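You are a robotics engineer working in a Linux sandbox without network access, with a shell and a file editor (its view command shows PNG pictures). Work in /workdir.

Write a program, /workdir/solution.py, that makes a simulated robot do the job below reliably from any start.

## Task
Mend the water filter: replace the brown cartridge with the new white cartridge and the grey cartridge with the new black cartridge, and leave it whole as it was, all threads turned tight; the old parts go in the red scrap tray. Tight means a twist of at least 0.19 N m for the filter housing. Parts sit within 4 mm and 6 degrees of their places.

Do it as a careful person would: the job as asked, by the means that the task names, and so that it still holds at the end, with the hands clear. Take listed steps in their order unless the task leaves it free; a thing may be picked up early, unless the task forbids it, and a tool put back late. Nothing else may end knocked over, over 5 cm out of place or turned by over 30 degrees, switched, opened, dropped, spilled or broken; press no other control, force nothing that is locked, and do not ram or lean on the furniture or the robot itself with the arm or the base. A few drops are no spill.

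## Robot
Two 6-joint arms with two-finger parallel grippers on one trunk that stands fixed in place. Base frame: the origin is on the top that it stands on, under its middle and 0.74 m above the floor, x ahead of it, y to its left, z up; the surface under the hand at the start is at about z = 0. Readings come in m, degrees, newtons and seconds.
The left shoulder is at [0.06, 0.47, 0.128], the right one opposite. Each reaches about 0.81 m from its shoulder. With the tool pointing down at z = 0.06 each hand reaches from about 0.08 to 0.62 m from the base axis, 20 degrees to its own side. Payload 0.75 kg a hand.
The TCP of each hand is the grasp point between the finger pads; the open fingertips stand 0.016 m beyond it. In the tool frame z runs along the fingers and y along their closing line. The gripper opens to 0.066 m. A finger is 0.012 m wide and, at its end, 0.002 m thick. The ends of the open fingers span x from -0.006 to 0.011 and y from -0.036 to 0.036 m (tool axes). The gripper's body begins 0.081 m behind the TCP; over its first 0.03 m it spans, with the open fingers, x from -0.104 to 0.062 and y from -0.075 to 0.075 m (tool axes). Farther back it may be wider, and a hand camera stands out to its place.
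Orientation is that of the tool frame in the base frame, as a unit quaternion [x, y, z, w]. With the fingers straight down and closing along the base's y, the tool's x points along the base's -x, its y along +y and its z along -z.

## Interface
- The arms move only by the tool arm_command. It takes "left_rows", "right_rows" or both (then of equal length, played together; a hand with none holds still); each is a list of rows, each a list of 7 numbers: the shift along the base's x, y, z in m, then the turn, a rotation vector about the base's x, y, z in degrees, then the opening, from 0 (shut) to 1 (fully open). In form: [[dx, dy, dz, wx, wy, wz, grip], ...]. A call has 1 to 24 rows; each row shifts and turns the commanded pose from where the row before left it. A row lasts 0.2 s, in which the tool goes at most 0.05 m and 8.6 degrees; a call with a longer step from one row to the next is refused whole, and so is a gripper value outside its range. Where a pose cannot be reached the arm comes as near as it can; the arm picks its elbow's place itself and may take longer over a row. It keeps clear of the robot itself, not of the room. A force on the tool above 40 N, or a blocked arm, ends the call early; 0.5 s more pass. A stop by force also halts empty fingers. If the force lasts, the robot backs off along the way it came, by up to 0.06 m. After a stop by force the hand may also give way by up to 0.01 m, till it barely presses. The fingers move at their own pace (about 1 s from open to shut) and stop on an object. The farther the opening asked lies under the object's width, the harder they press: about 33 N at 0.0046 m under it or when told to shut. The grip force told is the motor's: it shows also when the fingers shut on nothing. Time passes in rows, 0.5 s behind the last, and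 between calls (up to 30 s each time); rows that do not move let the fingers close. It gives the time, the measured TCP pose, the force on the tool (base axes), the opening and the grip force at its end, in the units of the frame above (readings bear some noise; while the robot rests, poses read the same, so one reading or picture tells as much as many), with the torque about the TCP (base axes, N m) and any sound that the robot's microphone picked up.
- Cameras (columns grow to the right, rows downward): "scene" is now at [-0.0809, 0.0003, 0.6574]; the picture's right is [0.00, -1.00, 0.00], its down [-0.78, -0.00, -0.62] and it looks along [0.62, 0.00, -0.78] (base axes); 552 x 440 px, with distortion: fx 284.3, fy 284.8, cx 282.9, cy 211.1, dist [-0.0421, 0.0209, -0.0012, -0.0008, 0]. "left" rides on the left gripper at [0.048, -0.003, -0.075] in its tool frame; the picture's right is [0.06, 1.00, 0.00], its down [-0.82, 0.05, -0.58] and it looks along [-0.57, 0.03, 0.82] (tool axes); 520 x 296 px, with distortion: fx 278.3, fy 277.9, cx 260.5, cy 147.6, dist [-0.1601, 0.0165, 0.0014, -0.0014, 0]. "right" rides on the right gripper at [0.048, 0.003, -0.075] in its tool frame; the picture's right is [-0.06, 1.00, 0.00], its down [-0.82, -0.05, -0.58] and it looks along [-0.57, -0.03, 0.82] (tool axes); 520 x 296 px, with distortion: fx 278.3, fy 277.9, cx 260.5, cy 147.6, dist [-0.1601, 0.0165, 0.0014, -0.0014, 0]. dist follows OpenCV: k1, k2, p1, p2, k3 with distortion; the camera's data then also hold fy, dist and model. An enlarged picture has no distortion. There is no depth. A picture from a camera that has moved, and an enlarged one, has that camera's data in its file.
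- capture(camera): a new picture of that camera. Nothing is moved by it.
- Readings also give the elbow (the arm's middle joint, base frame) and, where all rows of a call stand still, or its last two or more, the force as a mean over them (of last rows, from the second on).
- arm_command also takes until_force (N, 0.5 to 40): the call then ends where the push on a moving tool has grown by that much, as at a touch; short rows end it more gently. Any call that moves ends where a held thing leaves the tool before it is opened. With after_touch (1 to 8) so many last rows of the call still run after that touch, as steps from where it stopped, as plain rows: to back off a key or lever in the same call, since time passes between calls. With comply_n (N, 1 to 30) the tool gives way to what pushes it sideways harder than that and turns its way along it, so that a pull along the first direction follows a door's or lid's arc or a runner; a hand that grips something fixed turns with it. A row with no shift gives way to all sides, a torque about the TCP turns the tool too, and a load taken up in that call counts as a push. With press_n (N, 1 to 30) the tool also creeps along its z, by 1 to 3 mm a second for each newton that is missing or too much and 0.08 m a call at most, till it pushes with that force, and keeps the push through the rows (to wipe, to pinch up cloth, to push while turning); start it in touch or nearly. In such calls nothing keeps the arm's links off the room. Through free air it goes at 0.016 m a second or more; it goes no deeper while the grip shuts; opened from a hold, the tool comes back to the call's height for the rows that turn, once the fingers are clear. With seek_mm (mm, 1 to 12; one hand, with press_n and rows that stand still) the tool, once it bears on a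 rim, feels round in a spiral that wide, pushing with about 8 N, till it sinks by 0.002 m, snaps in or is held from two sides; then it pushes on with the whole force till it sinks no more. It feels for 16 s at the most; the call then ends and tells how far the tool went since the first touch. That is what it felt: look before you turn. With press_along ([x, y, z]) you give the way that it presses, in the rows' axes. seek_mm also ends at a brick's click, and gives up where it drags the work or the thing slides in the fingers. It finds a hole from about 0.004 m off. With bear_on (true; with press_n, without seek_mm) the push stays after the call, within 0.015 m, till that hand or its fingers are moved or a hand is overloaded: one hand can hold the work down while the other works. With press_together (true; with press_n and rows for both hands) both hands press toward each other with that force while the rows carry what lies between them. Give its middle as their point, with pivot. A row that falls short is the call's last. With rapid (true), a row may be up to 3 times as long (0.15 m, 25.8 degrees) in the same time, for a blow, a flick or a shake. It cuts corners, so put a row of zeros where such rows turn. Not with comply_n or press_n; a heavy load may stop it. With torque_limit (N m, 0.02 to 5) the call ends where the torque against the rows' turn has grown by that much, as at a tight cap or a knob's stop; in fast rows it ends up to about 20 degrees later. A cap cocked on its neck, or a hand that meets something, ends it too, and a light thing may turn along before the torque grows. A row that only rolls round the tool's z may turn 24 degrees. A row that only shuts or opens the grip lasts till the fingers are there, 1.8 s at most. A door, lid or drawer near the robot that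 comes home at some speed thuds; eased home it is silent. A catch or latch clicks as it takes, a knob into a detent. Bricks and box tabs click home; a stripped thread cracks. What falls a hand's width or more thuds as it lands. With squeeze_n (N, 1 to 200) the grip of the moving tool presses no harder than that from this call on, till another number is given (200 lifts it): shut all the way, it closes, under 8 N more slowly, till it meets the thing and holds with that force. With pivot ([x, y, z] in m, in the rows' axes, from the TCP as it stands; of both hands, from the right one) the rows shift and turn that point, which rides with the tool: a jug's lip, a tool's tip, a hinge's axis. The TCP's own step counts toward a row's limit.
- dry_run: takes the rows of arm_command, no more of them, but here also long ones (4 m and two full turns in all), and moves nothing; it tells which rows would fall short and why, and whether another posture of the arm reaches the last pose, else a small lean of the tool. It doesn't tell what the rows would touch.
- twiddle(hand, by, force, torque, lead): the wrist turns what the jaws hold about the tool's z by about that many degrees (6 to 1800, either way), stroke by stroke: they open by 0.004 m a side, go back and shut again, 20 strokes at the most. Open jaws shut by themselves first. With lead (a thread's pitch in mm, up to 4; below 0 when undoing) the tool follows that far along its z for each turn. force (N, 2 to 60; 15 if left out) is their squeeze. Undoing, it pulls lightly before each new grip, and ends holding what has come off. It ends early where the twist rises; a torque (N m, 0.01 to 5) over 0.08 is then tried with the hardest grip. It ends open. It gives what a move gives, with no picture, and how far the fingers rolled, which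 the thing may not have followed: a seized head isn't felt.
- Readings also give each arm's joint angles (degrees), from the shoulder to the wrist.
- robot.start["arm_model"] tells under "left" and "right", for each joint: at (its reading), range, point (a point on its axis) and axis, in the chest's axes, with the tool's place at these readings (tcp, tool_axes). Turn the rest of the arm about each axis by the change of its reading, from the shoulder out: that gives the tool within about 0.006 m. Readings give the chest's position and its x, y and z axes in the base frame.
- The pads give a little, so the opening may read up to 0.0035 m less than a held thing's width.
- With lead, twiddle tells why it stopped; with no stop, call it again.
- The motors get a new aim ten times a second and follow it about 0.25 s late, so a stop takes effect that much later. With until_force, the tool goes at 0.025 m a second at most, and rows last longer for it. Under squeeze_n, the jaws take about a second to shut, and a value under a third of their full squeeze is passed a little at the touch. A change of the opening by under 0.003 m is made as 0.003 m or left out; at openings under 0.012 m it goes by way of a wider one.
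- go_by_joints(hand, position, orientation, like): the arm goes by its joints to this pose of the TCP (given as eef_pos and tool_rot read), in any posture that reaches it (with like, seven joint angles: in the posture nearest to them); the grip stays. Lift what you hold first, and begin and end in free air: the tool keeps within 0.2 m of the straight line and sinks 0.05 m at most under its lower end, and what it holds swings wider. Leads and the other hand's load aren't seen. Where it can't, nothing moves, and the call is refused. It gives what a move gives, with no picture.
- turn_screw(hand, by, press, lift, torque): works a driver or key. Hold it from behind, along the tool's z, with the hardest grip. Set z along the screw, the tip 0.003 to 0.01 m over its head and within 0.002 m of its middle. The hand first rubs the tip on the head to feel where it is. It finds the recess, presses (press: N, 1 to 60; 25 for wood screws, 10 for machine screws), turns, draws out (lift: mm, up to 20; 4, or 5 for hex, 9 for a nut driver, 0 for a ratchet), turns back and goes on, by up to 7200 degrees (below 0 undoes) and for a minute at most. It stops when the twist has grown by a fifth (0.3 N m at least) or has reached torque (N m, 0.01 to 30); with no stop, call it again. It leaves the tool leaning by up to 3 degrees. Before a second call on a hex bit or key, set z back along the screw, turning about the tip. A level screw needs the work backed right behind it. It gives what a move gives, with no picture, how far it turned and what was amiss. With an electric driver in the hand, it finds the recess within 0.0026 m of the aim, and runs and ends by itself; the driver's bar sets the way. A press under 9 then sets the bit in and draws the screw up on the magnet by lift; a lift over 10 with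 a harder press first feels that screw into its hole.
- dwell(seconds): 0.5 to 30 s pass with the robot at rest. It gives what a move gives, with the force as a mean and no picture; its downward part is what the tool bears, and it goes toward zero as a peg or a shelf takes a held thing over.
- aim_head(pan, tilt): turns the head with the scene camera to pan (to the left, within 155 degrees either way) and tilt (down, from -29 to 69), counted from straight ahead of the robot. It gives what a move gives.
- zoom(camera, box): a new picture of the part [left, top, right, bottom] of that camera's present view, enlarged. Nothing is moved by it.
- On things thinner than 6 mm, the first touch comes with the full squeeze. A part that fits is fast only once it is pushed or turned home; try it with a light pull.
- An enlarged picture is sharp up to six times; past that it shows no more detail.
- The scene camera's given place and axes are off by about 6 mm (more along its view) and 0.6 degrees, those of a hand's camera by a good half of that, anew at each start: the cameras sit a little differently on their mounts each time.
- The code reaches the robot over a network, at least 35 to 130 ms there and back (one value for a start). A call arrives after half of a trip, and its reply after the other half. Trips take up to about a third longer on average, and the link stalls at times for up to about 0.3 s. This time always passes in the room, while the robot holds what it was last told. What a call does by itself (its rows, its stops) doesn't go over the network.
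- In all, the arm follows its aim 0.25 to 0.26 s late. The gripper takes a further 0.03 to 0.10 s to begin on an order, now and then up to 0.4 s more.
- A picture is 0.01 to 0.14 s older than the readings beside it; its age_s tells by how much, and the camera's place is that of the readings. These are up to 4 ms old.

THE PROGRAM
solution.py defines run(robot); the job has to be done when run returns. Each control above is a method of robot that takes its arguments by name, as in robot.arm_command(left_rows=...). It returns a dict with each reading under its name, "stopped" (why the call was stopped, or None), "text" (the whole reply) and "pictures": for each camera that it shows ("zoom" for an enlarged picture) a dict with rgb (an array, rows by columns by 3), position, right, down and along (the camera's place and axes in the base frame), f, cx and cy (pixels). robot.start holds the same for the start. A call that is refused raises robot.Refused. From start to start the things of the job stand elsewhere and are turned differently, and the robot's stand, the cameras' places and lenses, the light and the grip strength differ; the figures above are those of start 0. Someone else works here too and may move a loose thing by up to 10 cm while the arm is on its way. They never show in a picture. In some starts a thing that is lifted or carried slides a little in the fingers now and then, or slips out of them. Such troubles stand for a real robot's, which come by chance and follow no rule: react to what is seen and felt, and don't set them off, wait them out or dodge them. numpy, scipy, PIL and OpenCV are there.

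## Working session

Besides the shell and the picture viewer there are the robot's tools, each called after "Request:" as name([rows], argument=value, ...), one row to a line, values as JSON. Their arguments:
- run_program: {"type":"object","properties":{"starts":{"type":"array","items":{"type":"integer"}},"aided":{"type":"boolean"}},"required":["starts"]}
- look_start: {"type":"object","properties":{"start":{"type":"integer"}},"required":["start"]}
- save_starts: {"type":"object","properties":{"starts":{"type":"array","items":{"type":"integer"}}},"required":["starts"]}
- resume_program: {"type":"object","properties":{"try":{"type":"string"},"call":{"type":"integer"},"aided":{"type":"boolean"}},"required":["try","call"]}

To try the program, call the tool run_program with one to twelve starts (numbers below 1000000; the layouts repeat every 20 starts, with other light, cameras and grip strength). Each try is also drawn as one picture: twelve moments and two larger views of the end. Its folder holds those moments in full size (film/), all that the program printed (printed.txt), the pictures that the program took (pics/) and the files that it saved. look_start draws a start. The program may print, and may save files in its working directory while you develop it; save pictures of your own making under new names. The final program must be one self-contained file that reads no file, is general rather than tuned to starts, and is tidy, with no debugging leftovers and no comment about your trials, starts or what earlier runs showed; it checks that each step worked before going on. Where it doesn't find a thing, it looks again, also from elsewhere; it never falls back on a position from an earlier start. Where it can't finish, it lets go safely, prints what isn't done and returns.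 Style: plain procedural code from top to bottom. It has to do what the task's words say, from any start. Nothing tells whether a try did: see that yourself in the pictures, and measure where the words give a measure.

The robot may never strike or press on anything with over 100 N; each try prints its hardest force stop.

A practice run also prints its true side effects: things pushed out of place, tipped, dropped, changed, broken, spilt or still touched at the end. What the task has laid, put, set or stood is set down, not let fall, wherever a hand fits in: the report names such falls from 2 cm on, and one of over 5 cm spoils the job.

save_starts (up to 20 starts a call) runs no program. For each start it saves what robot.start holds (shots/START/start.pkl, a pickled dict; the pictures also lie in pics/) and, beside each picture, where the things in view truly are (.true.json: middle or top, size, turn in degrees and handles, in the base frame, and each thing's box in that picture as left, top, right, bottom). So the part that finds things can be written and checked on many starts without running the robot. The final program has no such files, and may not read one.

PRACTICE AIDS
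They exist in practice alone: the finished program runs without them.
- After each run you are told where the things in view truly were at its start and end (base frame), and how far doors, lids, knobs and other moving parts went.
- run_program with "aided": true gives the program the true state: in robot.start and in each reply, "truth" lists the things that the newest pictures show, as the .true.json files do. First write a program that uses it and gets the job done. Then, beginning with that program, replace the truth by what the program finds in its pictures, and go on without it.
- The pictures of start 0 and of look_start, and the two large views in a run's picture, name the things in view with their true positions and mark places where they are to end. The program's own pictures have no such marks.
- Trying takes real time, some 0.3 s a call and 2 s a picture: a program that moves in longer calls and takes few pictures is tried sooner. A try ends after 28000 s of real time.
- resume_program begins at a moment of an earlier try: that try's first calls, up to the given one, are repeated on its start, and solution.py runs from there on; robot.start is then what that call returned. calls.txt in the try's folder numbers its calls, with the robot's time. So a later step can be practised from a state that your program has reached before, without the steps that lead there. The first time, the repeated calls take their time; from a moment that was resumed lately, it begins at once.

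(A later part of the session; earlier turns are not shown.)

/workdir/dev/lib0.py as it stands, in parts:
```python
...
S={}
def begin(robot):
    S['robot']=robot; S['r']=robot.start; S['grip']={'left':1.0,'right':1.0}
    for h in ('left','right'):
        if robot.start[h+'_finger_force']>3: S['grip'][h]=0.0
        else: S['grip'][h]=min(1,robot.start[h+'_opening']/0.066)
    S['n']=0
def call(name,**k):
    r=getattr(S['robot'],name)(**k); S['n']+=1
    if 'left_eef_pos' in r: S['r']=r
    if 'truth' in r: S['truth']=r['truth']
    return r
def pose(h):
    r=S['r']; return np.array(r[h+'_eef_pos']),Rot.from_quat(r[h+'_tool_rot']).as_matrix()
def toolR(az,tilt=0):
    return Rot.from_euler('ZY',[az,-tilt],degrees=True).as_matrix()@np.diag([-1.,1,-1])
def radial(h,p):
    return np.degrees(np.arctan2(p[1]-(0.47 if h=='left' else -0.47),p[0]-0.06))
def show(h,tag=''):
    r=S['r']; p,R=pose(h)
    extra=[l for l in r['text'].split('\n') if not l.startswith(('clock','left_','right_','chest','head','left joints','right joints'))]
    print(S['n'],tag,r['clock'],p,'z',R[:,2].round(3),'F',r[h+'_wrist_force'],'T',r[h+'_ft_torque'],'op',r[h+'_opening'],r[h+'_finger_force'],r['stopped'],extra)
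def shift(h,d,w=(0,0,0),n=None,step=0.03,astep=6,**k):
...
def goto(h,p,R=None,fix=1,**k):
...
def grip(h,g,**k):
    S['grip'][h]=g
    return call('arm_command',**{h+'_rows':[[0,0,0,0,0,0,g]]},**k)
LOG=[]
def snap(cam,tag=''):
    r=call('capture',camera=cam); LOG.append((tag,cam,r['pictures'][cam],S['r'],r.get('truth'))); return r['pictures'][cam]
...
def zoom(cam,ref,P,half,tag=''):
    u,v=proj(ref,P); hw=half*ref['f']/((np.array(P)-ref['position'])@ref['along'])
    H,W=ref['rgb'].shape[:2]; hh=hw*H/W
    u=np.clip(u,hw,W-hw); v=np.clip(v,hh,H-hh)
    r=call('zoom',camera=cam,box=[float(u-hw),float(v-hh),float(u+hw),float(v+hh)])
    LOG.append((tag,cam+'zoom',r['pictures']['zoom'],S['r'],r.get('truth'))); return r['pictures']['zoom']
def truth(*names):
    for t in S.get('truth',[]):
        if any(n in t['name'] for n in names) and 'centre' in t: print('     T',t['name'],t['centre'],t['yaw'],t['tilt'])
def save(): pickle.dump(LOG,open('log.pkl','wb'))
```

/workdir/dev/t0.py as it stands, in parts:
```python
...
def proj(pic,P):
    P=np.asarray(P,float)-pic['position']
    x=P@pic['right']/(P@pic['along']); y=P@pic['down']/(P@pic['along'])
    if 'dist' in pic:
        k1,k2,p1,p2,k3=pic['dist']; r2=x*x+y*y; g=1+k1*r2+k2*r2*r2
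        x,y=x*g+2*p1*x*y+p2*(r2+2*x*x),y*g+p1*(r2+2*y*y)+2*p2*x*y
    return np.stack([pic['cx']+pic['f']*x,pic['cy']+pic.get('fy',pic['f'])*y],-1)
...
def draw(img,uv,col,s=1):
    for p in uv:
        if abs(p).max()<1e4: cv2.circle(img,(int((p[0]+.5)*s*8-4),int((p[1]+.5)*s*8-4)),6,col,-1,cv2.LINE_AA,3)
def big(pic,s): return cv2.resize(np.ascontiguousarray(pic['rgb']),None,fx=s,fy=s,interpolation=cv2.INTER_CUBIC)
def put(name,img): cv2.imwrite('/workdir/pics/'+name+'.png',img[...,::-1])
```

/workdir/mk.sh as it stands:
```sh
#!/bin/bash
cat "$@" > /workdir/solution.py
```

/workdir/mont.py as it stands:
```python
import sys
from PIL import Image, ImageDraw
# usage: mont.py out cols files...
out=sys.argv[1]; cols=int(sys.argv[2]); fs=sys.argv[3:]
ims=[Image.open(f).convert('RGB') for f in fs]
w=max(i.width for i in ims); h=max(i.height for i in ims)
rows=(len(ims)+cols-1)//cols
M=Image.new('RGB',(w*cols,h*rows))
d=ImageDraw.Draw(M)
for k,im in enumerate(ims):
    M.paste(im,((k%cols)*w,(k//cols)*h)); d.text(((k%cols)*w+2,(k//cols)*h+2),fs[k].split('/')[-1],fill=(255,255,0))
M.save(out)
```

View /workdir/pics/z.png

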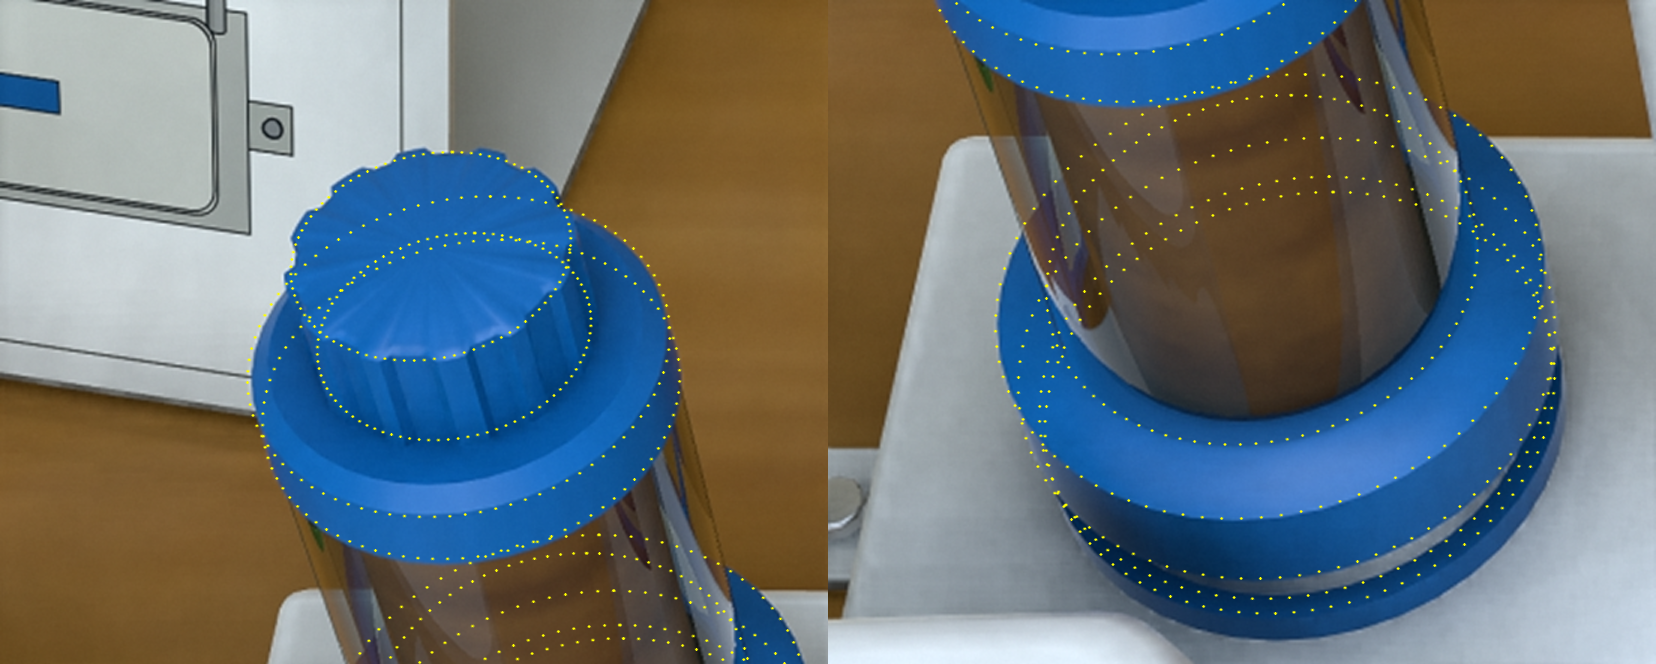

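```bash
cd /workdir; cat > dev/e3.py <<'E'
def run(robot):
    begin(robot); h='left'
    sc=snap('scene')
    K=np.array([0.3315,0.161,0.189]); az=radial(h,K)
    S['grip'][h]=0.85
    for i in range(4):
        goto(h,K+[0,0,0.001*i],toolR(az-60),astep=8); show(h,'back')
        grip(h,0); show(h,'shut')
        for j in range(2):
            shift(h,[0,0,0.002],[0,0,60],astep=8); show(h,'turn'); truth('housing')
        p,R=pose(h)
        shift(h,[0,0,0.006],step=0.002); show(h,'pull'); truth('housing')
        if pose(h)[0][2]-p[2]>0.003: break
        shift(h,[0,0,-0.006],step=0.002)
        grip(h,0.85)
    zoom('scene',sc,[0.33,0.16,0.06],0.06)
    save()
E
sed -i "s/def truth(\*names):/def truth(*names,skip=('[0.33, 0.02, 0.115]',)):/; s/and 'centre' in t: print/and 'centre' in t and str(t['centre']) not in skip: print/" dev/lib0.py
./mk.sh dev/lib0.py dev/e3.py
```

```text
(no output)
```

Request:
resume_program(try="006_start0", call=70, aided=true)

```text
start 0: the program ran to its end; ended at 259 s after 34 calls; force stops 0; side effects: none; picture: runs/009_start0/film.png
truly, at the start (base frame, m): white cartridge middle [0.144, 0.128, 0.06], turned 6.0 degrees; black cartridge middle [0.356, 0.31, 0.06], turned 30.0 degrees; filter housing middle [0.33, 0.16, 0.115], turned -90.0 degrees; filter housing middle [0.33, 0.02, 0.115], turned -90.0 degrees; white filter cover middle [0.33, 0.09, 0.176], turned -90.0 degrees; brown cartridge middle [0.33, 0.16, 0.096], turned -90.0 degrees; grey cartridge middle [0.33, 0.02, 0.096], turned -90.0 degrees; red scrap tray top [0.27, -0.22, 0.004], turned -90.0 degrees; leaflet middle [0.569, 0.396, 0.133], turned -100.0 degrees; red scrap tray middle [0.27, -0.22, 0.02], turned -90.0 degrees
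truly, at the end (base frame, m): white cartridge middle [0.144, 0.128, 0.06], turned 6.0 degrees; black cartridge middle [0.356, 0.31, 0.06], turned 30.0 degrees; filter housing middle [0.33, 0.16, 0.124], turned -123.0 degrees; filter housing middle [0.33, 0.02, 0.115], turned -90.0 degrees; white filter cover middle [0.222, 0.278, 0.051], turned -88.0 degrees; brown cartridge middle [0.33, 0.16, 0.096], turned -90.0 degrees; grey cartridge middle [0.33, 0.02, 0.096], turned -90.0 degrees; red scrap tray top [0.27, -0.22, 0.004], turned -90.0 degrees; leaflet middle [0.569, 0.396, 0.133], turned -100.0 degrees; red scrap tray middle [0.27, -0.22, 0.02], turned -90.0 degrees
1 -0.999] F [-7.7, 11.4, -20.5] T [-0.76, -0.56, -0.06] op 0.0381 32.4 None []
     T filter housing [0.33, 0.16, 0.121] -126.0 0
11 back 222.0 [0.3328 0.1598 0.1831] z [-0.015  0.011 -1.   ] F [9.3, -11.8, 3.4] T [0.17, 0.21, 0.04] op 0.0561 0.1 None []
12 shut 223.7 [0.3316 0.1613 0.1838] z [-0.013  0.015 -1.   ] F [6.7, -9.8, 5.6] T [0.58, 0.75, 0.0] op 0.0379 33.0 None []
13 turn 225.8 [0.3316 0.1614 0.1845] z [ 0.     0.024 -1.   ] F [-5.8, 6.8, -16.2] T [-0.65, -0.15, -0.08] op 0.0379 33.1 None []
     T filter housing [0.33, 0.16, 0.121] -62.0 0
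14 turn 228.0 [0.3321 0.1616 0.1854] z [-0.01   0.043 -0.999] F [-6.8, 8.8, -18.4] T [-0.81, -0.46, -0.08] op 0.0379 32.7 None []
     T filter housing [0.33, 0.16, 0.122] -3.0 0
15 pull 229.2 [0.3322 0.1613 0.1858] z [-0.026  0.06  -0.998] F [-10.2, 11.3, -24.8] T [-0.81, -0.52, 0.0] op 0.0379 33.5 None []
     T filter housing [0.33, 0.16, 0.122] -3.0 0
19 back 236.0 [0.3354 0.16   0.1899] z [-0.011  0.002 -1.   ] F [9.4, -9.2, 4.0] T [0.17, 0.22, -0.03] op 0.0559 0.2 None []
20 shut 237.7 [0.3313 0.1611 0.1899] z [-0.017  0.01  -1.   ] F [6.1, -8.3, 5.6] T [0.46, 0.88, -0.01] op 0.0379 32.7 None []
21 turn 239.8 [0.332  0.1609 0.1906] z [ 0.005  0.026 -1.   ] F [-4.8, 6.8, -10.0] T [-0.63, 0.18, -0.04] op 0.0379 33.0 None []
     T filter housing [0.33, 0.16, 0.122] 57.0 0
22 turn 242.1 [0.3324 0.1613 0.1918] z [-0.013  0.057 -0.998] F [-9.4, 10.9, -15.8] T [-0.89, -0.34, -0.09] op 0.0379 32.6 None []
     T filter housing [0.33, 0.16, 0.123] 117.0 0
23 pull 243.2 [0.3324 0.1612 0.192 ] z [-0.024  0.066 -0.998] F [-10.2, 13.0, -22.0] T [-0.82, -0.5, -0.04] op 0.0381 33.3 None []
     T filter housing [0.33, 0.16, 0.123] 117.0 0
27 back 250.1 [0.3352 0.1605 0.1911] z [-0.007 -0.    -1.   ] F [10.7, -10.3, 3.4] T [0.15, 0.24, -0.06] op 0.0561 0.0 None []
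28 shut 251.2 [0.3315 0.1609 0.1913] z [-0.013  0.008 -1.   ] F [3.9, -5.0, 2.6] T [0.16, 0.18, 0.0] op 0.0379 33.0 None []
29 turn 253.4 [0.3321 0.1609 0.1923] z [ 0.008  0.027 -1.   ] F [-4.6, 5.4, -11.9] T [-0.77, 0.12, -0.06] op 0.0379 33.1 None []
     T filter housing [0.33, 0.16, 0.123] 178.0 0
30 turn 255.5 [0.3325 0.1615 0.1933] z [-0.009  0.053 -0.999] F [-5.1, 9.3, -17.3] T [-0.98, -0.22, -0.09] op 0.0379 32.8 None []
     T filter housing [0.33, 0.16, 0.124] -123.0 0
31 pull 256.7 [0.3326 0.1613 0.1936] z [-0.021  0.068 -0.997] F [-8.4, 11.0, -24.7] T [-0.89, -0.5, -0.04] op 0.0381 33.1 None []
     T filter housing [0.33, 0.16, 0.124] -123.0 0
```

```bash
cd /workdir; d=$(ls -d runs/* | tail -1); cut -c1-200 $d/printed.txt | head -14;  tail -1 $d/calls.txt
```

```text
3 back 207.7 [0.3327 0.1594 0.1865] z [-0.014  0.01  -1.   ] F [6.9, -6.4, 3.3] T [0.18, 0.24, 0.06] op 0.0579 0.0 None []
4 shut 209.3 [0.3308 0.1588 0.1848] z [-0.015  0.011 -1.   ] F [3.0, -3.1, 4.0] T [0.09, 0.62, 0.02] op 0.0382 33.4 None []
5 turn 211.5 [0.3336 0.1595 0.1854] z [-0.001  0.012 -1.   ] F [-2.3, 6.9, -11.7] T [-0.78, -0.01, -0.04] op 0.0382 32.6 None []
     T filter housing [0.33, 0.16, 0.12] 173.0 0
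6 turn 213.6 [0.3346 0.1621 0.1859] z [-0.003  0.028 -1.   ] F [-5.5, 10.8, -13.1] T [-0.78, -0.55, -0.07] op 0.0381 31.8 None []
     T filter housing [0.33, 0.16, 0.121] -127.0 0
7 pull 214.8 [0.3347 0.162  0.1862] z [-0.014  0.041 -0.999] F [-7.7, 11.4, -20.5] T [-0.76, -0.56, -0.06] op 0.0381 32.4 None []
     T filter housing [0.33, 0.16, 0.121] -126.0 0
11 back 222.0 [0.3328 0.1598 0.1831] z [-0.015  0.011 -1.   ] F [9.3, -11.8, 3.4] T [0.17, 0.21, 0.04] op 0.0561 0.1 None []
12 shut 223.7 [0.3316 0.1613 0.1838] z [-0.013  0.015 -1.   ] F [6.7, -9.8, 5.6] T [0.58, 0.75, 0.0] op 0.0379 33.0 None []
13 turn 225.8 [0.3316 0.1614 0.1845] z [ 0.     0.024 -1.   ] F [-5.8, 6.8, -16.2] T [-0.65, -0.15, -0.08] op 0.0379 33.1 None []
     T filter housing [0.33, 0.16, 0.121] -62.0 0
14 turn 228.0 [0.3321 0.1616 0.1854] z [-0.01   0.043 -0.999] F [-6.8, 8.8, -18.4] T [-0.81, -0.46, -0.08] op 0.0379 32.7 None []
     T filter housing [0.33, 0.16, 0.122] -3.0 0
104 259.5 s zoom
```

```bash
cd /workdir; sed -i 's/K=np.array(\[0.3315,0.161,0.189\])/K=np.array([0.3315,0.161,0.193])/; s/range(4)/range(6)/' dev/e3.py; ./mk.sh dev/lib0.py dev/e3.py
```

```text
(no output)
```

Request:
resume_program(try="009_start0", call=104, aided=true)

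```text
start 0: the program ran to its end; ended at 271 s after 8 calls; force stops 0; side effects: wf cap0 is still touched; picture: runs/010_start0/film.png
truly, at the start (base frame, m): white cartridge middle [0.144, 0.128, 0.06], turned 6.0 degrees; black cartridge middle [0.356, 0.31, 0.06], turned 30.0 degrees; filter housing middle [0.33, 0.16, 0.115], turned -90.0 degrees; filter housing middle [0.33, 0.02, 0.115], turned -90.0 degrees; white filter cover middle [0.33, 0.09, 0.176], turned -90.0 degrees; brown cartridge middle [0.33, 0.16, 0.096], turned -90.0 degrees; grey cartridge middle [0.33, 0.02, 0.096], turned -90.0 degrees; red scrap tray top [0.27, -0.22, 0.004], turned -90.0 degrees; leaflet middle [0.569, 0.396, 0.133], turned -100.0 degrees; red scrap tray middle [0.27, -0.22, 0.02], turned -90.0 degrees
truly, at the end (base frame, m): white cartridge middle [0.144, 0.128, 0.06], turned 6.0 degrees; black cartridge middle [0.356, 0.31, 0.06], turned 30.0 degrees; filter housing middle [0.329, 0.161, 0.141], turned -1.0 degrees; filter housing middle [0.33, 0.02, 0.115], turned -90.0 degrees; white filter cover middle [0.222, 0.278, 0.051], turned -88.0 degrees; brown cartridge middle [0.33, 0.16, 0.096], turned -90.0 degrees; grey cartridge middle [0.33, 0.02, 0.096], turned -90.0 degrees; red scrap tray top [0.27, -0.22, 0.004], turned -90.0 degrees; leaflet middle [0.569, 0.396, 0.133], turned -100.0 degrees; red scrap tray middle [0.27, -0.22, 0.02], turned -90.0 degrees
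3 back 263.9 [0.335  0.1603 0.1903] z [-0.015  0.004 -1.   ] F [10.1, -10.0, 4.5] T [0.17, 0.22, 0.01] op 0.0561 0.1 None []
4 shut 265.0 [0.3314 0.1608 0.1903] z [-0.023  0.011 -1.   ] F [1.7, -3.4, 1.1] T [0.06, 0.09, -0.03] op 0.0379 34.0 None []
5 turn 267.2 [0.3314 0.1599 0.1911] z [ 0.003  0.025 -1.   ] F [0.5, -1.0, -4.1] T [-0.32, 0.01, -0.01] op 0.0379 32.9 None []
     T filter housing [0.33, 0.16, 0.124] -62.0 1
6 turn 269.4 [0.3324 0.1619 0.2009] z [ 0.006  0.039 -0.999] F [-7.6, 9.3, -6.9] T [-0.22, -0.22, -0.05] op 0.0379 32.9 None []
     T filter housing [0.33, 0.161, 0.134] -2.0 1
7 pull 270.6 [0.3315 0.161  0.2081] z [ 0.004  0.039 -0.999] F [-8.1, 9.3, -6.3] T [-0.24, -0.16, -0.03] op 0.0379 33.1 None []
     T filter housing [0.329, 0.161, 0.141] -1.0 2
```

```bash
cd /workdir; d=$(ls -d runs/* | tail -1); tail -1 $d/calls.txt
```

```text
112 270.6 s zoom
```

```bash
cd /workdir; cat > dev/e4.py <<'E'
def run(robot):
    begin(robot); h='left'
    sc=snap('scene')
    shift(h,[0,0,0.03],step=0.01); show(h,'up'); truth('housing','brown'); zoom('scene',sc,[0.33,0.16,0.11],0.11)
    shift(h,[0,0,0.08],step=0.01); show(h,'up'); truth('housing','brown'); zoom('scene',sc,[0.33,0.16,0.17],0.14); snap(h)
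    p,R=pose(h)
    goto(h,[0.21,0.47-0.06,p[2]],toolR(0),fix=0); show(h,'over'); 
    goto(h,[0.30,0.42,0.16],toolR(0)); snap('scene'); truth('housing')
    shift(h,[0,0,-0.04],step=0.004,until_force=10); show(h,'down'); snap('scene'); truth('housing')
    grip(h,0.85); shift(h,[0,0,0.12]); grip(h,1); snap('scene'); truth('housing')
    zoom('scene',sc,[0.33,0.16,0.10],0.09)
    K=np.array([0.33,0.16,0.156]); az=radial(h,K)
    u=np.array([np.cos(np.radians(az)),np.sin(np.radians(az)),0])
    goto(h,K+[0,0,0.08]-0.05*u,toolR(az)); snap(h)
    goto(h,K+[0,0,0.03],toolR(az)); goto(h,K+[0,0,-0.012],toolR(az),step=0.01); snap(h)
    grip(h,0); show(h,'shut'); snap(h); truth('brown')
    for i in range(4):
        shift(h,[0,0,0.005]); show(h,'up'); truth('brown')
    zoom('scene',sc,[0.33,0.16,0.10],0.09)
    shift(h,[0,0,0.03]); zoom('scene',sc,[0.33,0.16,0.07],0.06); truth('brown')
    shift(h,[0,0,0.07]); zoom('scene',sc,[0.33,0.16,0.05],0.05); snap(h)
    save()
E
./mk.sh dev/lib0.py dev/e4.py
```

```text
(no output)
```

Request:
resume_program(try="010_start0", call=112, aided=true)

```text
start 0: the program ran to its end; ended at 299 s after 37 calls; force stops 1, the hardest at 65 N; side effects: wf sediment old is still touched; picture: runs/011_start0/film.png
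truly, at the start (base frame, m): white cartridge middle [0.144, 0.128, 0.06], turned 6.0 degrees; black cartridge middle [0.356, 0.31, 0.06], turned 30.0 degrees; filter housing middle [0.33, 0.16, 0.115], turned -90.0 degrees; filter housing middle [0.33, 0.02, 0.115], turned -90.0 degrees; white filter cover middle [0.33, 0.09, 0.176], turned -90.0 degrees; brown cartridge middle [0.33, 0.16, 0.096], turned -90.0 degrees; grey cartridge middle [0.33, 0.02, 0.096], turned -90.0 degrees; red scrap tray top [0.27, -0.22, 0.004], turned -90.0 degrees; leaflet middle [0.569, 0.396, 0.133], turned -100.0 degrees; red scrap tray middle [0.27, -0.22, 0.02], turned -90.0 degrees
truly, at the end (base frame, m): white cartridge middle [0.144, 0.128, 0.06], turned 6.0 degrees; black cartridge middle [0.356, 0.31, 0.06], turned 30.0 degrees; filter housing middle [0.327, 0.509, 0.034], turned -42.0 degrees; filter housing middle [0.33, 0.02, 0.115], turned -90.0 degrees; white filter cover middle [0.21, 0.285, 0.036], turned -86.0 degrees; brown cartridge middle [0.33, 0.156, 0.21], turned -89.0 degrees; grey cartridge middle [0.33, 0.02, 0.096], turned -90.0 degrees; red scrap tray top [0.27, -0.22, 0.004], turned -90.0 degrees; leaflet middle [0.569, 0.396, 0.133], turned -100.0 degrees; red scrap tray middle [0.27, -0.22, 0.02], turned -90.0 degrees
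07 0.2369] z [ 0.004  0.041 -0.999] F [-9.2, 10.1, -8.0] T [-0.17, -0.14, 0.0] op 0.0379 33.3 None []
     T filter housing [0.329, 0.161, 0.17] -1.0 2
     T brown cartridge [0.33, 0.16, 0.096] -90.0 0
4 up 274.1 [0.3309 0.1605 0.3177] z [ 0.004  0.039 -0.999] F [-9.4, 11.6, -13.8] T [-0.26, -0.14, 0.02] op 0.0379 33.0 None []
     T filter housing [0.329, 0.16, 0.251] -2.0 2
     T brown cartridge [0.33, 0.16, 0.096] -90.0 0
7 over 276.7 [0.2147 0.4077 0.3233] z [-0.004 -0.008 -1.   ] F [6.7, -2.6, 5.3] T [-0.04, -0.32, 0.01] op 0.0379 34.0 None []
STOP stopped in row 1 (left hand): the force on the tool passed its limit at 65 N (the readings are from after the stop); the commanded pose is now the measured one
     T filter housing [0.295, 0.419, 0.117] -12.0 10
11 down 280.9 [0.3035 0.4238 0.1811] z [ 0.09  -0.015 -0.996] F [-1.9, 0.1, -3.1] T [-0.16, -0.37, 0.01] op 0.0379 32.2 stopped in row 3 (left hand): the force on the tool changed by as much as was asked; the commanded pose now lies on the row's line, as far along as the tool got ['stops so far: 1, the hardest at 65 N', "stopped in row 3 (left hand): the force on the tool changed by as much as was asked; the commanded pose now lies on the row's line, as far along as the tool got"]
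     T filter housing [0.293, 0.419, 0.117] -12.0 11
     T filter housing [0.327, 0.509, 0.034] -42.0 96
26 shut 294.0 [0.3304 0.1604 0.1414] z [-0.006  0.005 -1.   ] F [1.5, 0.5, 5.9] T [0.11, 0.23, -0.03] op 0.0439 32.6 None ['stops so far: 1, the hardest at 65 N']
     T brown cartridge [0.328, 0.159, 0.096] -90.0 1
28 up 294.8 [0.3296 0.1613 0.1413] z [-0.009  0.009 -1.   ] F [-5.3, 6.2, -4.6] T [-0.28, -0.21, -0.04] op 0.0439 32.7 None ['stops so far: 1, the hardest at 65 N']
     T brown cartridge [0.328, 0.16, 0.096] -89.0 1
29 up 295.5 [0.3297 0.1613 0.1442] z [-0.011  0.014 -1.   ] F [-6.6, 6.9, -6.0] T [-0.24, -0.19, -0.02] op 0.0439 33.5 None ['stops so far: 1, the hardest at 65 N']
     T brown cartridge [0.328, 0.16, 0.099] -89.0 1
30 up 296.3 [0.3294 0.1616 0.1481] z [-0.014  0.017 -1.   ] F [-5.6, 6.3, -5.5] T [-0.24, -0.19, 0.02] op 0.0439 32.3 None ['stops so far: 1, the hardest at 65 N']
     T brown cartridge [0.328, 0.16, 0.103] -89.0 1
31 up 297.1 [0.3293 0.1616 0.1515] z [-0.018  0.019 -1.   ] F [-4.9, 5.2, -6.4] T [-0.24, -0.2, 0.0] op 0.0439 32.2 None ['stops so far: 1, the hardest at 65 N']
     T brown cartridge [0.328, 0.16, 0.106] -89.0 1
     T brown cartridge [0.327, 0.161, 0.131] -89.0 1
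```

```bash
cd /workdir; d=$(ls -d runs/* | tail -1); tail -1 $d/calls.txt; python3 mont.py pics/z.png 4 $(ls $d/pics/*.png | grep -v 000_ | grep -v _scene | tail -11)
```

```text
149 299.2 s capture
```

View /workdir/pics/z.png

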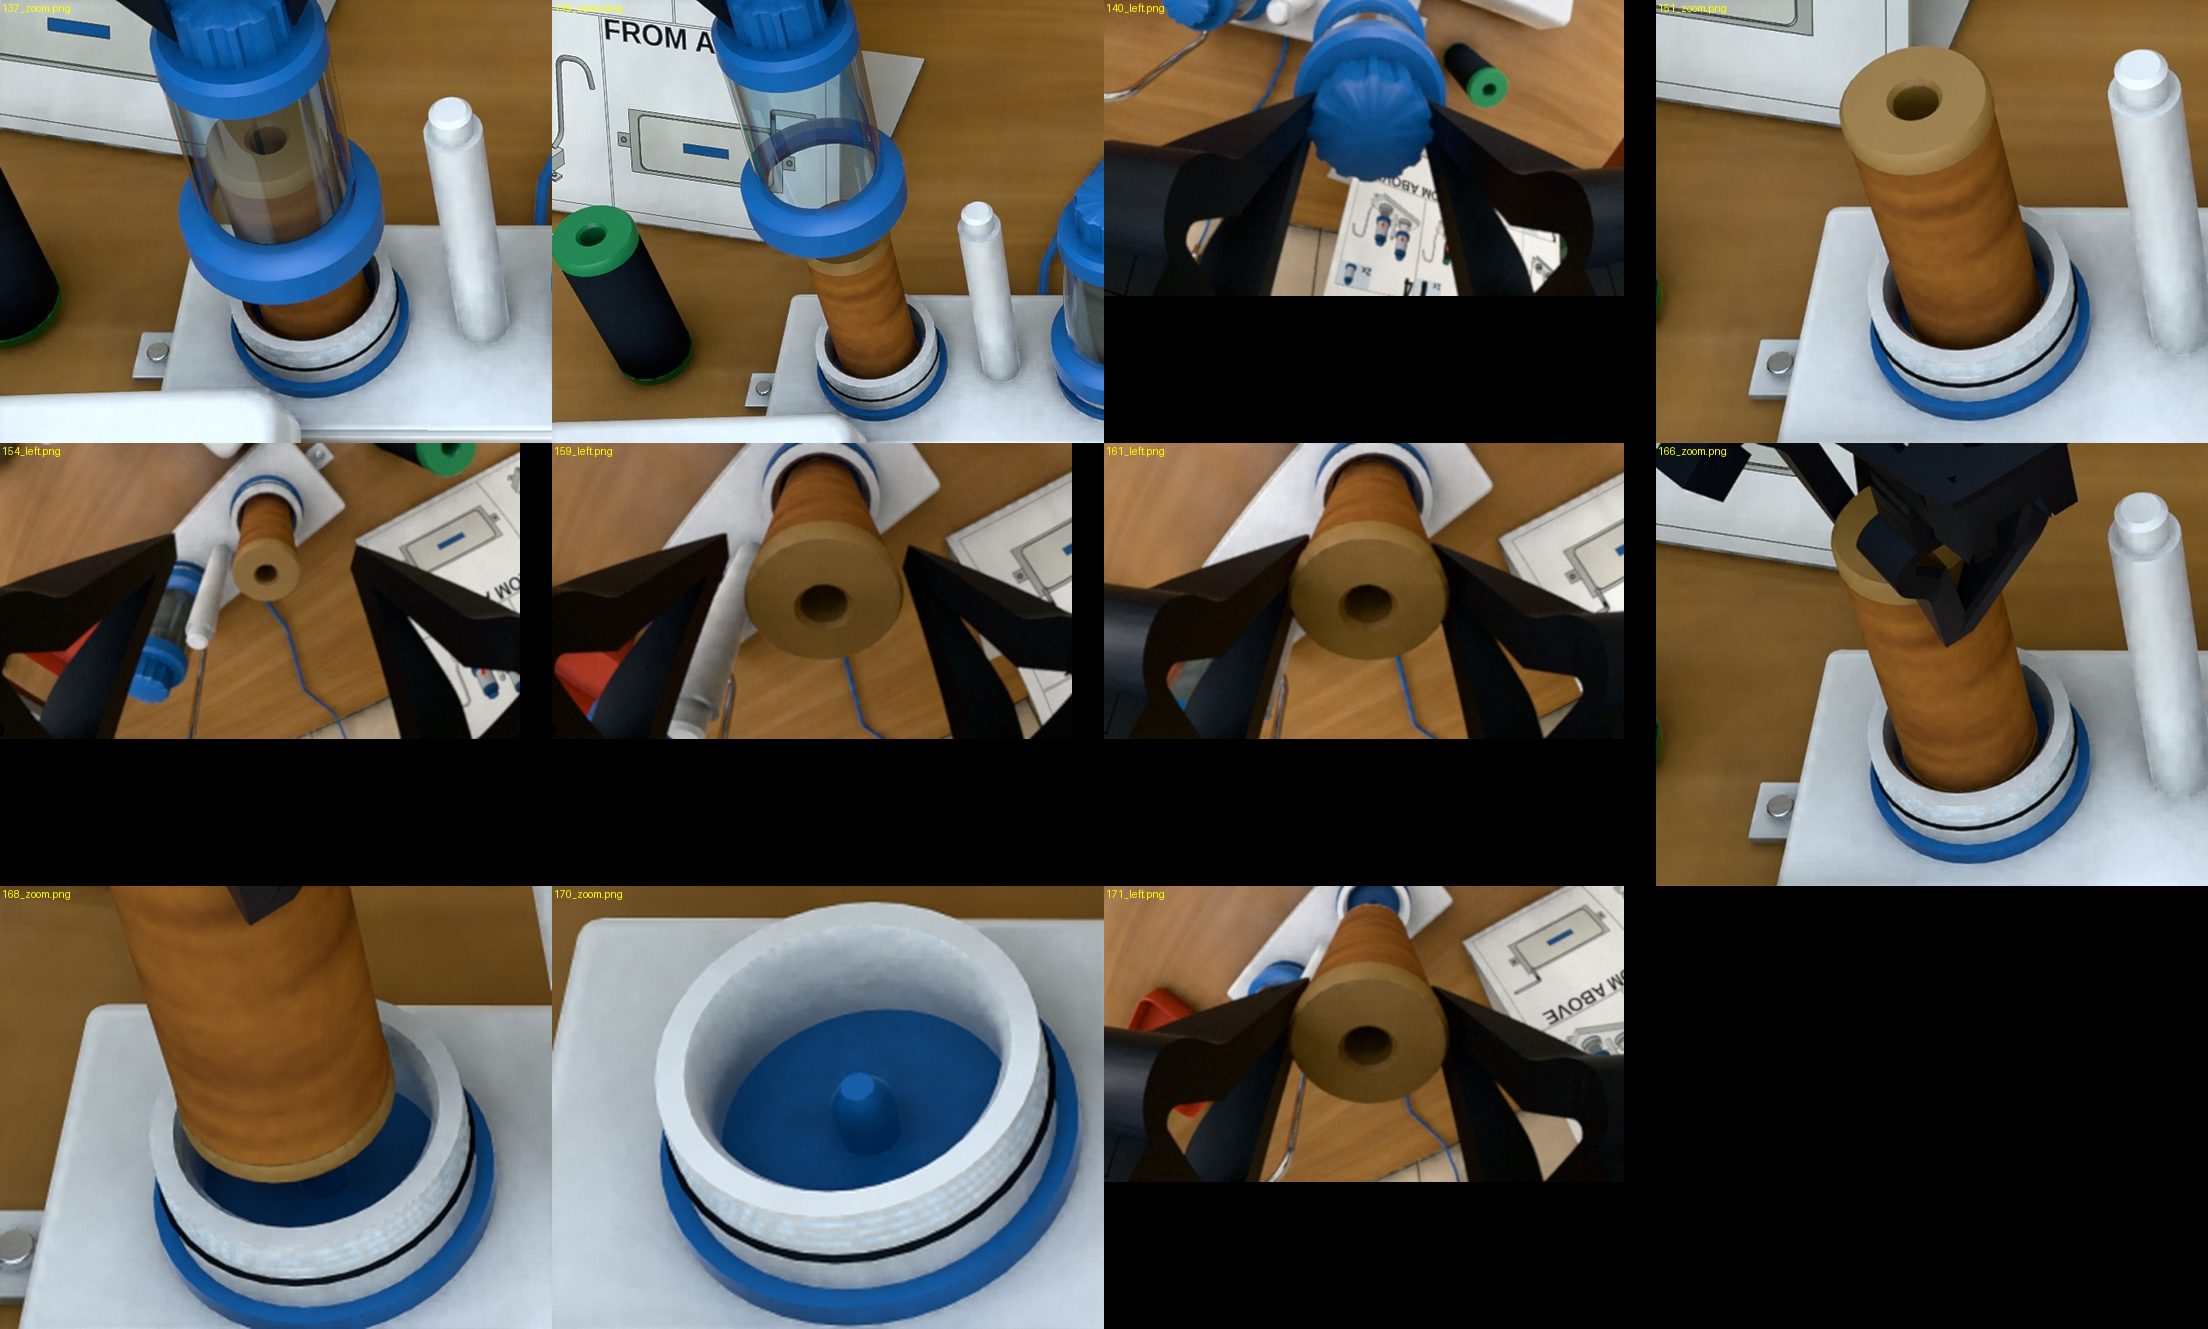

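```bash
cd /workdir; cat > dev/fit0.py <<'E'
import sys; sys.path.insert(0,'/workdir/dev')
from t0 import *
from scipy.optimize import least_squares
from scipy.ndimage import map_coordinates
def blue(c): return (c[...,2]-c[...,0])/(c[...,2]+c[...,0]+40.)-0.33
def outline(eye,prof,n=60):
    """points and tangents (local frame) on the silhouette of a convex solid of revolution"""
    prof=np.array(prof); a=np.arange(n)*2*np.pi/n; c,s=np.cos(a),np.sin(a)
    rho=eye[0]*c+eye[1]*s
    front=[np.full(n,eye[2]<prof[0,0])]; P=[];T=[]
    for (z0,r0),(z1,r1) in zip(prof[:-1],prof[1:]):
        nr,nz=z1-z0,r0-r1
        front.append(nr*(rho-r0)+nz*(eye[2]-z0)>0)
        q=(r0-nz*(eye[2]-z0)/nr)/np.hypot(eye[0],eye[1])
        if abs(q)<1:
            for sg in (1,-1):
                b=np.arctan2(eye[1],eye[0])+sg*np.arccos(q)
                A=np.array([r0*np.cos(b),r0*np.sin(b),z0]); B=np.array([r1*np.cos(b),r1*np.sin(b),z1])
                m=max(1,int(np.linalg.norm(B-A)/0.003))
                for t in (np.arange(m)+.5)/m: P.append(A+t*(B-A)); T.append((B-A)/np.linalg.norm(B-A))
    front.append(np.full(n,eye[2]>prof[-1,0]))
    for i,(z,r) in enumerate(prof):
        k=front[i]!=front[i+1]
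        P+=list(np.stack([r*c,r*s,z+0*c],-1)[k]); T+=list(np.stack([-s,c,0*c],-1)[k])
    return np.array(P),np.array(T)
KNOB=[(0.164,0.0205),(0.182,0.0205)]; CAP=[(0.150,0.031),(0.160,0.031),(0.164,0.027)]; COLLAR=[(0.048,0.0395),(0.064,0.0395),(0.074,0.030)]
RING=[(0.030,0.039),(0.036,0.039)]
def moved(pic,x,about):
    R=Rot.from_rotvec(x[3:]).as_matrix(); q=dict(pic)
    q['position']=about+R@(pic['position']-about)+x[:3]
    for k in ('right','down','along'): q[k]=R@pic[k]
    return q
def edges(pic,uv,nrm,score,L):
    t=np.arange(-L-3,L+3.01,0.5); xy=uv[:,None]+t[None,:,None]*nrm[:,None]
    img=pic['rgb'].astype(np.float32); H,W=img.shape[:2]
    c=cv2.remap(img,xy[...,0].astype(np.float32),xy[...,1].astype(np.float32),cv2.INTER_LINEAR,borderValue=(np.nan,)*3)
    s=score(c); ins=s>0; out=s<=0
    cr=ins[:,4:-7]&ins[:,5:-6]&out[:,6:-5]&out[:,8:-3]&ins[:,1:-10]&out[:,10:-1]
    tt=t[5:-6]; cost=np.where(cr,abs(tt+.25)[None],1e9); j=cost.argmin(1)+5; ok=cost.min(1)<1e8
    idx=np.clip(j[:,None]+np.arange(-5,7),0,len(t)-1); w=c[np.arange(len(uv))[:,None],idx]
    ci=w[:,:2].mean(1); co=w[:,-2:].mean(1); d=ci-co
    a=np.clip(((w-co[:,None])*d[:,None]).sum(-1)/((d*d).sum(-1)[:,None]+1e-6),0,1)
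    e=t[j]-2.75+a.sum(1)*0.5
    ok&=np.isfinite(e)&(co.max(1)>45)
    return e,ok
def fit_cam(pic,solids,about,Ls=(25,15,8,4,3),sig=(0.01,0.08),x0=None):
    x=np.zeros(6) if x0 is None else x0.copy()
    for L in Ls:
        q=moved(pic,x,about); PP=[];NN=[];UU=[]
        for c,prof,score in solids:
            P,T=outline(q['position']-c,prof); P=P+c
            k=((P-q['position'])@q['along'])/np.linalg.norm(P-q['position'],axis=1)>0.6
            P,T=P[k],T[k]
            if not len(P): continue
            uv=proj(q,P); tg=proj(q,P+1e-4*T)-uv; n=np.stack([tg[:,1],-tg[:,0]],-1); n/=np.linalg.norm(n,axis=1)[:,None]
            mid=proj(q,c+[0,0,(prof[0][0]+prof[-1][0])/2]); n*=np.sign(((uv-mid)*n).sum(1))[:,None]
            e,ok=edges(q,uv,n,score,L)
            PP.append(P[ok]);NN.append(n[ok]);UU.append((uv+e[:,None]*n)[ok])
        P,N,U=map(np.concatenate,(PP,NN,UU))
        sc=max(0.5,L/5)
        def res(x):
            r=((proj(moved(pic,x,about),P)-U)*N).sum(1)/sc
            r=np.sign(r)*np.sqrt(np.log1p(r*r))
            return np.r_[r*0.5,x[:3]/sig[0],x[3:]/sig[1]]
        o=least_squares(res,x,x_scale=[1e-3]*3+[1e-2]*3); x=o.x
    r=((proj(moved(pic,x,about),P)-U)*N).sum(1)
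    sd=np.sqrt(np.diag(np.linalg.inv(o.jac.T@o.jac)))
    return x,r,U,sd
def filt(cs,lift=(0,0)):
    S=[]
    for c,l in zip(cs,lift):
        c=np.array([c[0],c[1],0.])
        S+=[(c,RING,blue)]
        if l is not None: S+=[(c+[0,0,l],p,blue) for p in (KNOB,CAP,COLLAR)]
    return S
E
cat > /tmp/a.py <<'E'
import sys; sys.path.insert(0,'/workdir/dev')
from fit0 import *
L=pickle.load(open('runs/006_start0/log.pkl','rb'))
ims=[]
for i in (2,5,6,7):
    p=L[i][2]; about=np.array(L[i][3]['left_eef_pos']) if i>2 else np.array([0.33,0.09,0.1])
    S=filt([(0.33,0.16),(0.33,0.02)])
    x,r,U,sd=fit_cam(p,S,about,sig=(0.01,0.08) if i>2 else (0.01,0.01))
    print(i,x[:3]*1e3,np.degrees(x[3:]),len(r),np.median(abs(r)),sd[:3]*1e3,np.degrees(sd[3:]))
    im=big(p,1.6); q=moved(p,x,about)
    for c,prof,_ in S: draw(im,proj(q,outline(q['position']-c,prof)[0]+c),(255,255,0),1.6)
    draw(im,U,(255,0,0),1.6); ims.append(im[:473,:832])
put('z',np.vstack([np.hstack(ims[:2]),np.hstack(ims[2:])]))
E
python3 /tmp/a.py
```

```text
2 [-1.3007  5.8272 -5.1546] [-0.0562  0.8402  0.0283] 290 0.8242963754520531 [0.3776 0.1278 0.5694] [0.0934 0.1099 0.0995]
5 [-4.2979 -2.0286  8.4309] [-0.0819  1.5972  2.2158] 236 0.6427798852709075 [0.7446 0.5801 0.574 ] [0.1635 0.2132 0.2095]
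6 [-3.8659 -0.9044  5.9521] [-0.4951  1.5203  2.1663] 209 0.8104201952092197 [0.4581 0.2972 0.3951] [0.1319 0.1827 0.1816]
7 [-5.9506 -0.646   6.6514] [0.0703 0.2644 2.7544] 138 0.8843966977822065 [0.2338 0.1704 0.2643] [0.1554 0.2302 0.1325]
```

View /workdir/pics/z.png

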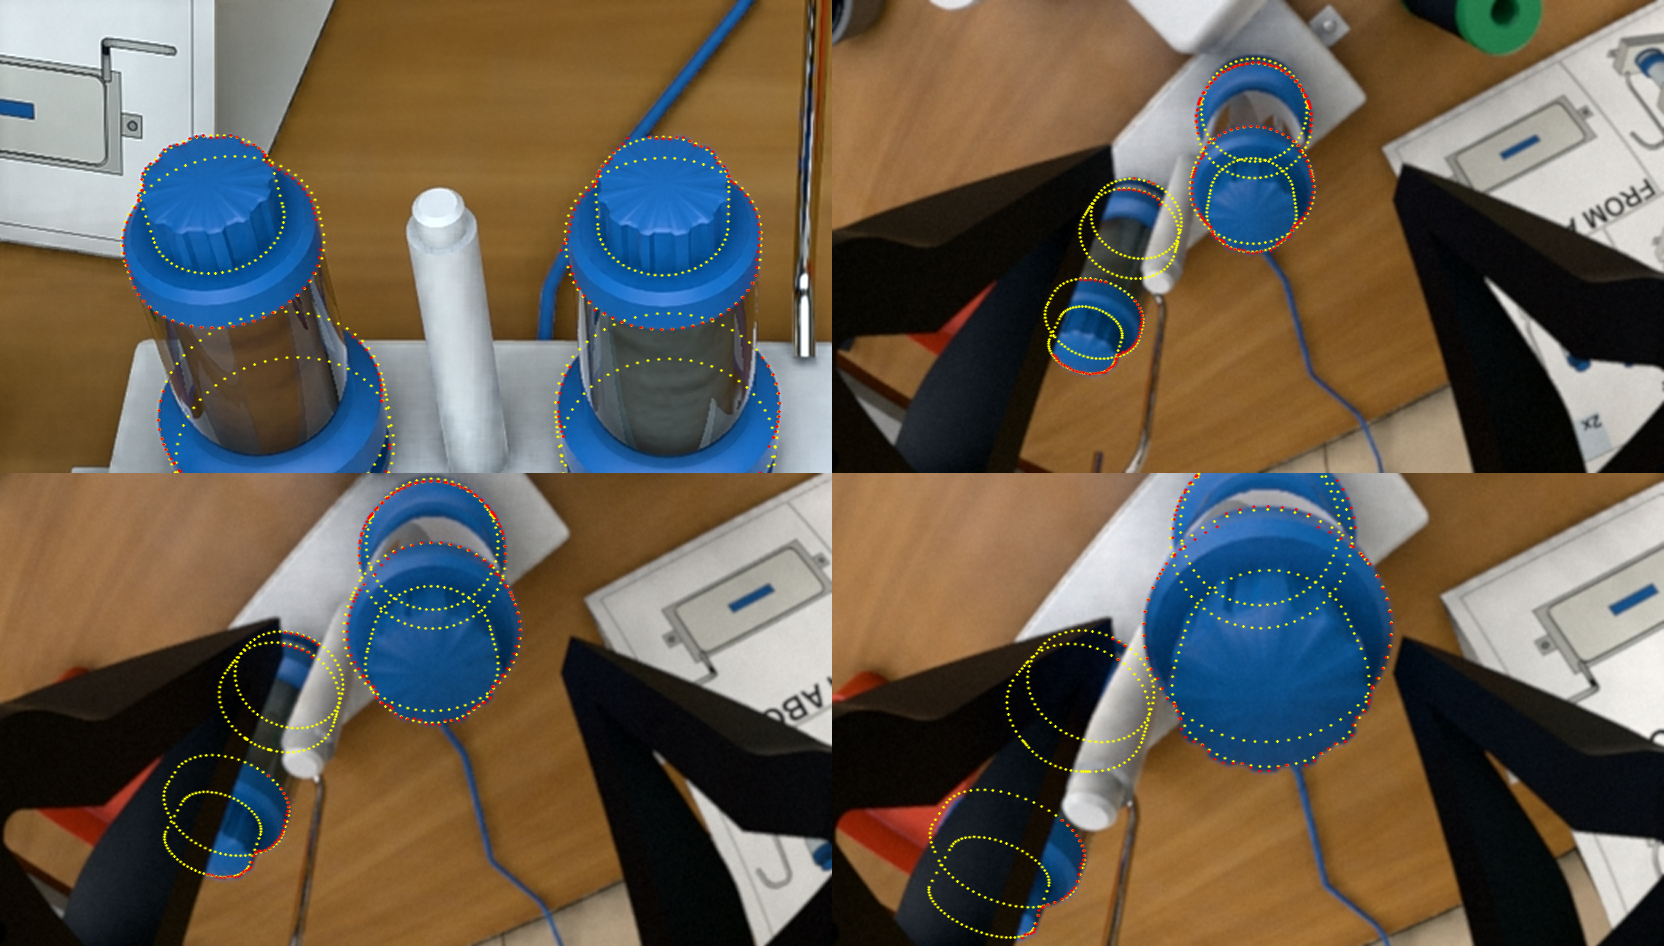

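```bash
cd /workdir; cat >> dev/lib0.py <<'E'
def sh(h): return np.array([0.06,0.47 if h=='left' else -0.47,0.128])
def reach(h,p,R): return np.linalg.norm(np.array(p)-0.2*R[:,2]-sh(h))
def T(name):
    return [np.array(t['centre']) for t in S['truth'] if name in t['name'] and 'centre' in t]
def home(h):
    p,R=pose(h); s=1 if h=='left' else -1
    goto(h,[0.28,0.5*s,0.33],toolR(0),fix=0,step=0.04)
E
cat > dev/e5.py <<'E'
def run(robot):
    begin(robot); S['truth']=robot.start['truth']
    C=T('cover')[0]; H=C+[0,0,0.031]
    h='left' if C[1]>0 else 'right'; s=1 if h=='left' else -1; o='right' if s>0 else 'left'
    home(o); home(h); sc=snap('scene'); zoom('scene',sc,C,0.14,'cover')
    for k in ('left','right'):
        snap(k,'tips'); r=call('zoom',camera=k,box=[130,30,390,178]); LOG.append(('tips',k+'zoom',r['pictures']['zoom'],S['r'],None))
    t=0
    while reach(h,H+[0,0,0.085],toolR(-90*s,t))>0.59: t+=2
    R=toolR(-90*s,t); print('tilt',t)
    goto(h,H+[0,0,0.06]-0.05*R[:,2],R); snap(h,'handle'); goto(h,H-0.03*R[:,2],R); snap(h,'handle'); goto(h,H,R,step=0.01); snap(h,'handle')
    grip(h,0); show(h); snap(h,'handle'); shift(h,[0,0,0.08],step=0.01); show(h); snap('scene'); truth('cover')
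    P=np.array([0.32,0.60,0.067]) if s>0 else np.array([0.49,-0.45,0.067])
    R2=toolR(0,t) if s>0 else toolR(60,t)
    goto(h,[0.28,0.3*s,0.3],toolR(-40*s,t),fix=0); goto(h,P+[0,0,0.2],R2,fix=0); goto(h,P+[0,0,0.012],R2); shift(h,[0,0,-0.02],step=0.004,until_force=8); show(h)
    grip(h,0.6); shift(h,[0,0,0.2]); S['grip'][h]=1; home(h); sc=snap('scene'); truth('cover')
    zoom('scene',sc,C+[0,0,-0.07],0.15,'filter')
    for dy in (0.07,-0.07):
        zoom('scene',sc,C+[0,dy,-0.066],0.10,'housing')
    rng=np.random.default_rng(int(C[1]*1000)%97)
    F=C+[0,0,-0.05]
    for h in ('left','right'):
        s=1 if h=='left' else -1; n=0
        while n<16:
            p=np.array([rng.uniform(0.13,0.40),C[1]+s*rng.uniform(0.0,0.3),rng.uniform(0.27,0.33)])
            d=F-p; az=np.degrees(np.arctan2(d[1],d[0]))+rng.uniform(-15,15)
            t=np.clip(np.degrees(np.arctan2(np.hypot(d[0],d[1])+0.06,-d[2]+0.06))-rng.uniform(18,32),0,40)
            R=toolR(az,t)
            if reach(h,p,R)>0.595 or reach(h,p,R)<0.42 or abs(az-radial(h,p))>75 or p[1]*s<-0.05: continue
            goto(h,p,R,fix=0,step=0.04,astep=8)
            if n%2: shift(h,[0,0,0.012]); 
            call('dwell',seconds=0.5); snap(h,'cal'); n+=1
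        home(h)
    LOG.append(('model',None,robot.start['arm_model'],None,robot.start['truth']))
    save()
E
./mk.sh dev/lib0.py dev/e5.py
```

```text
(no output)
```

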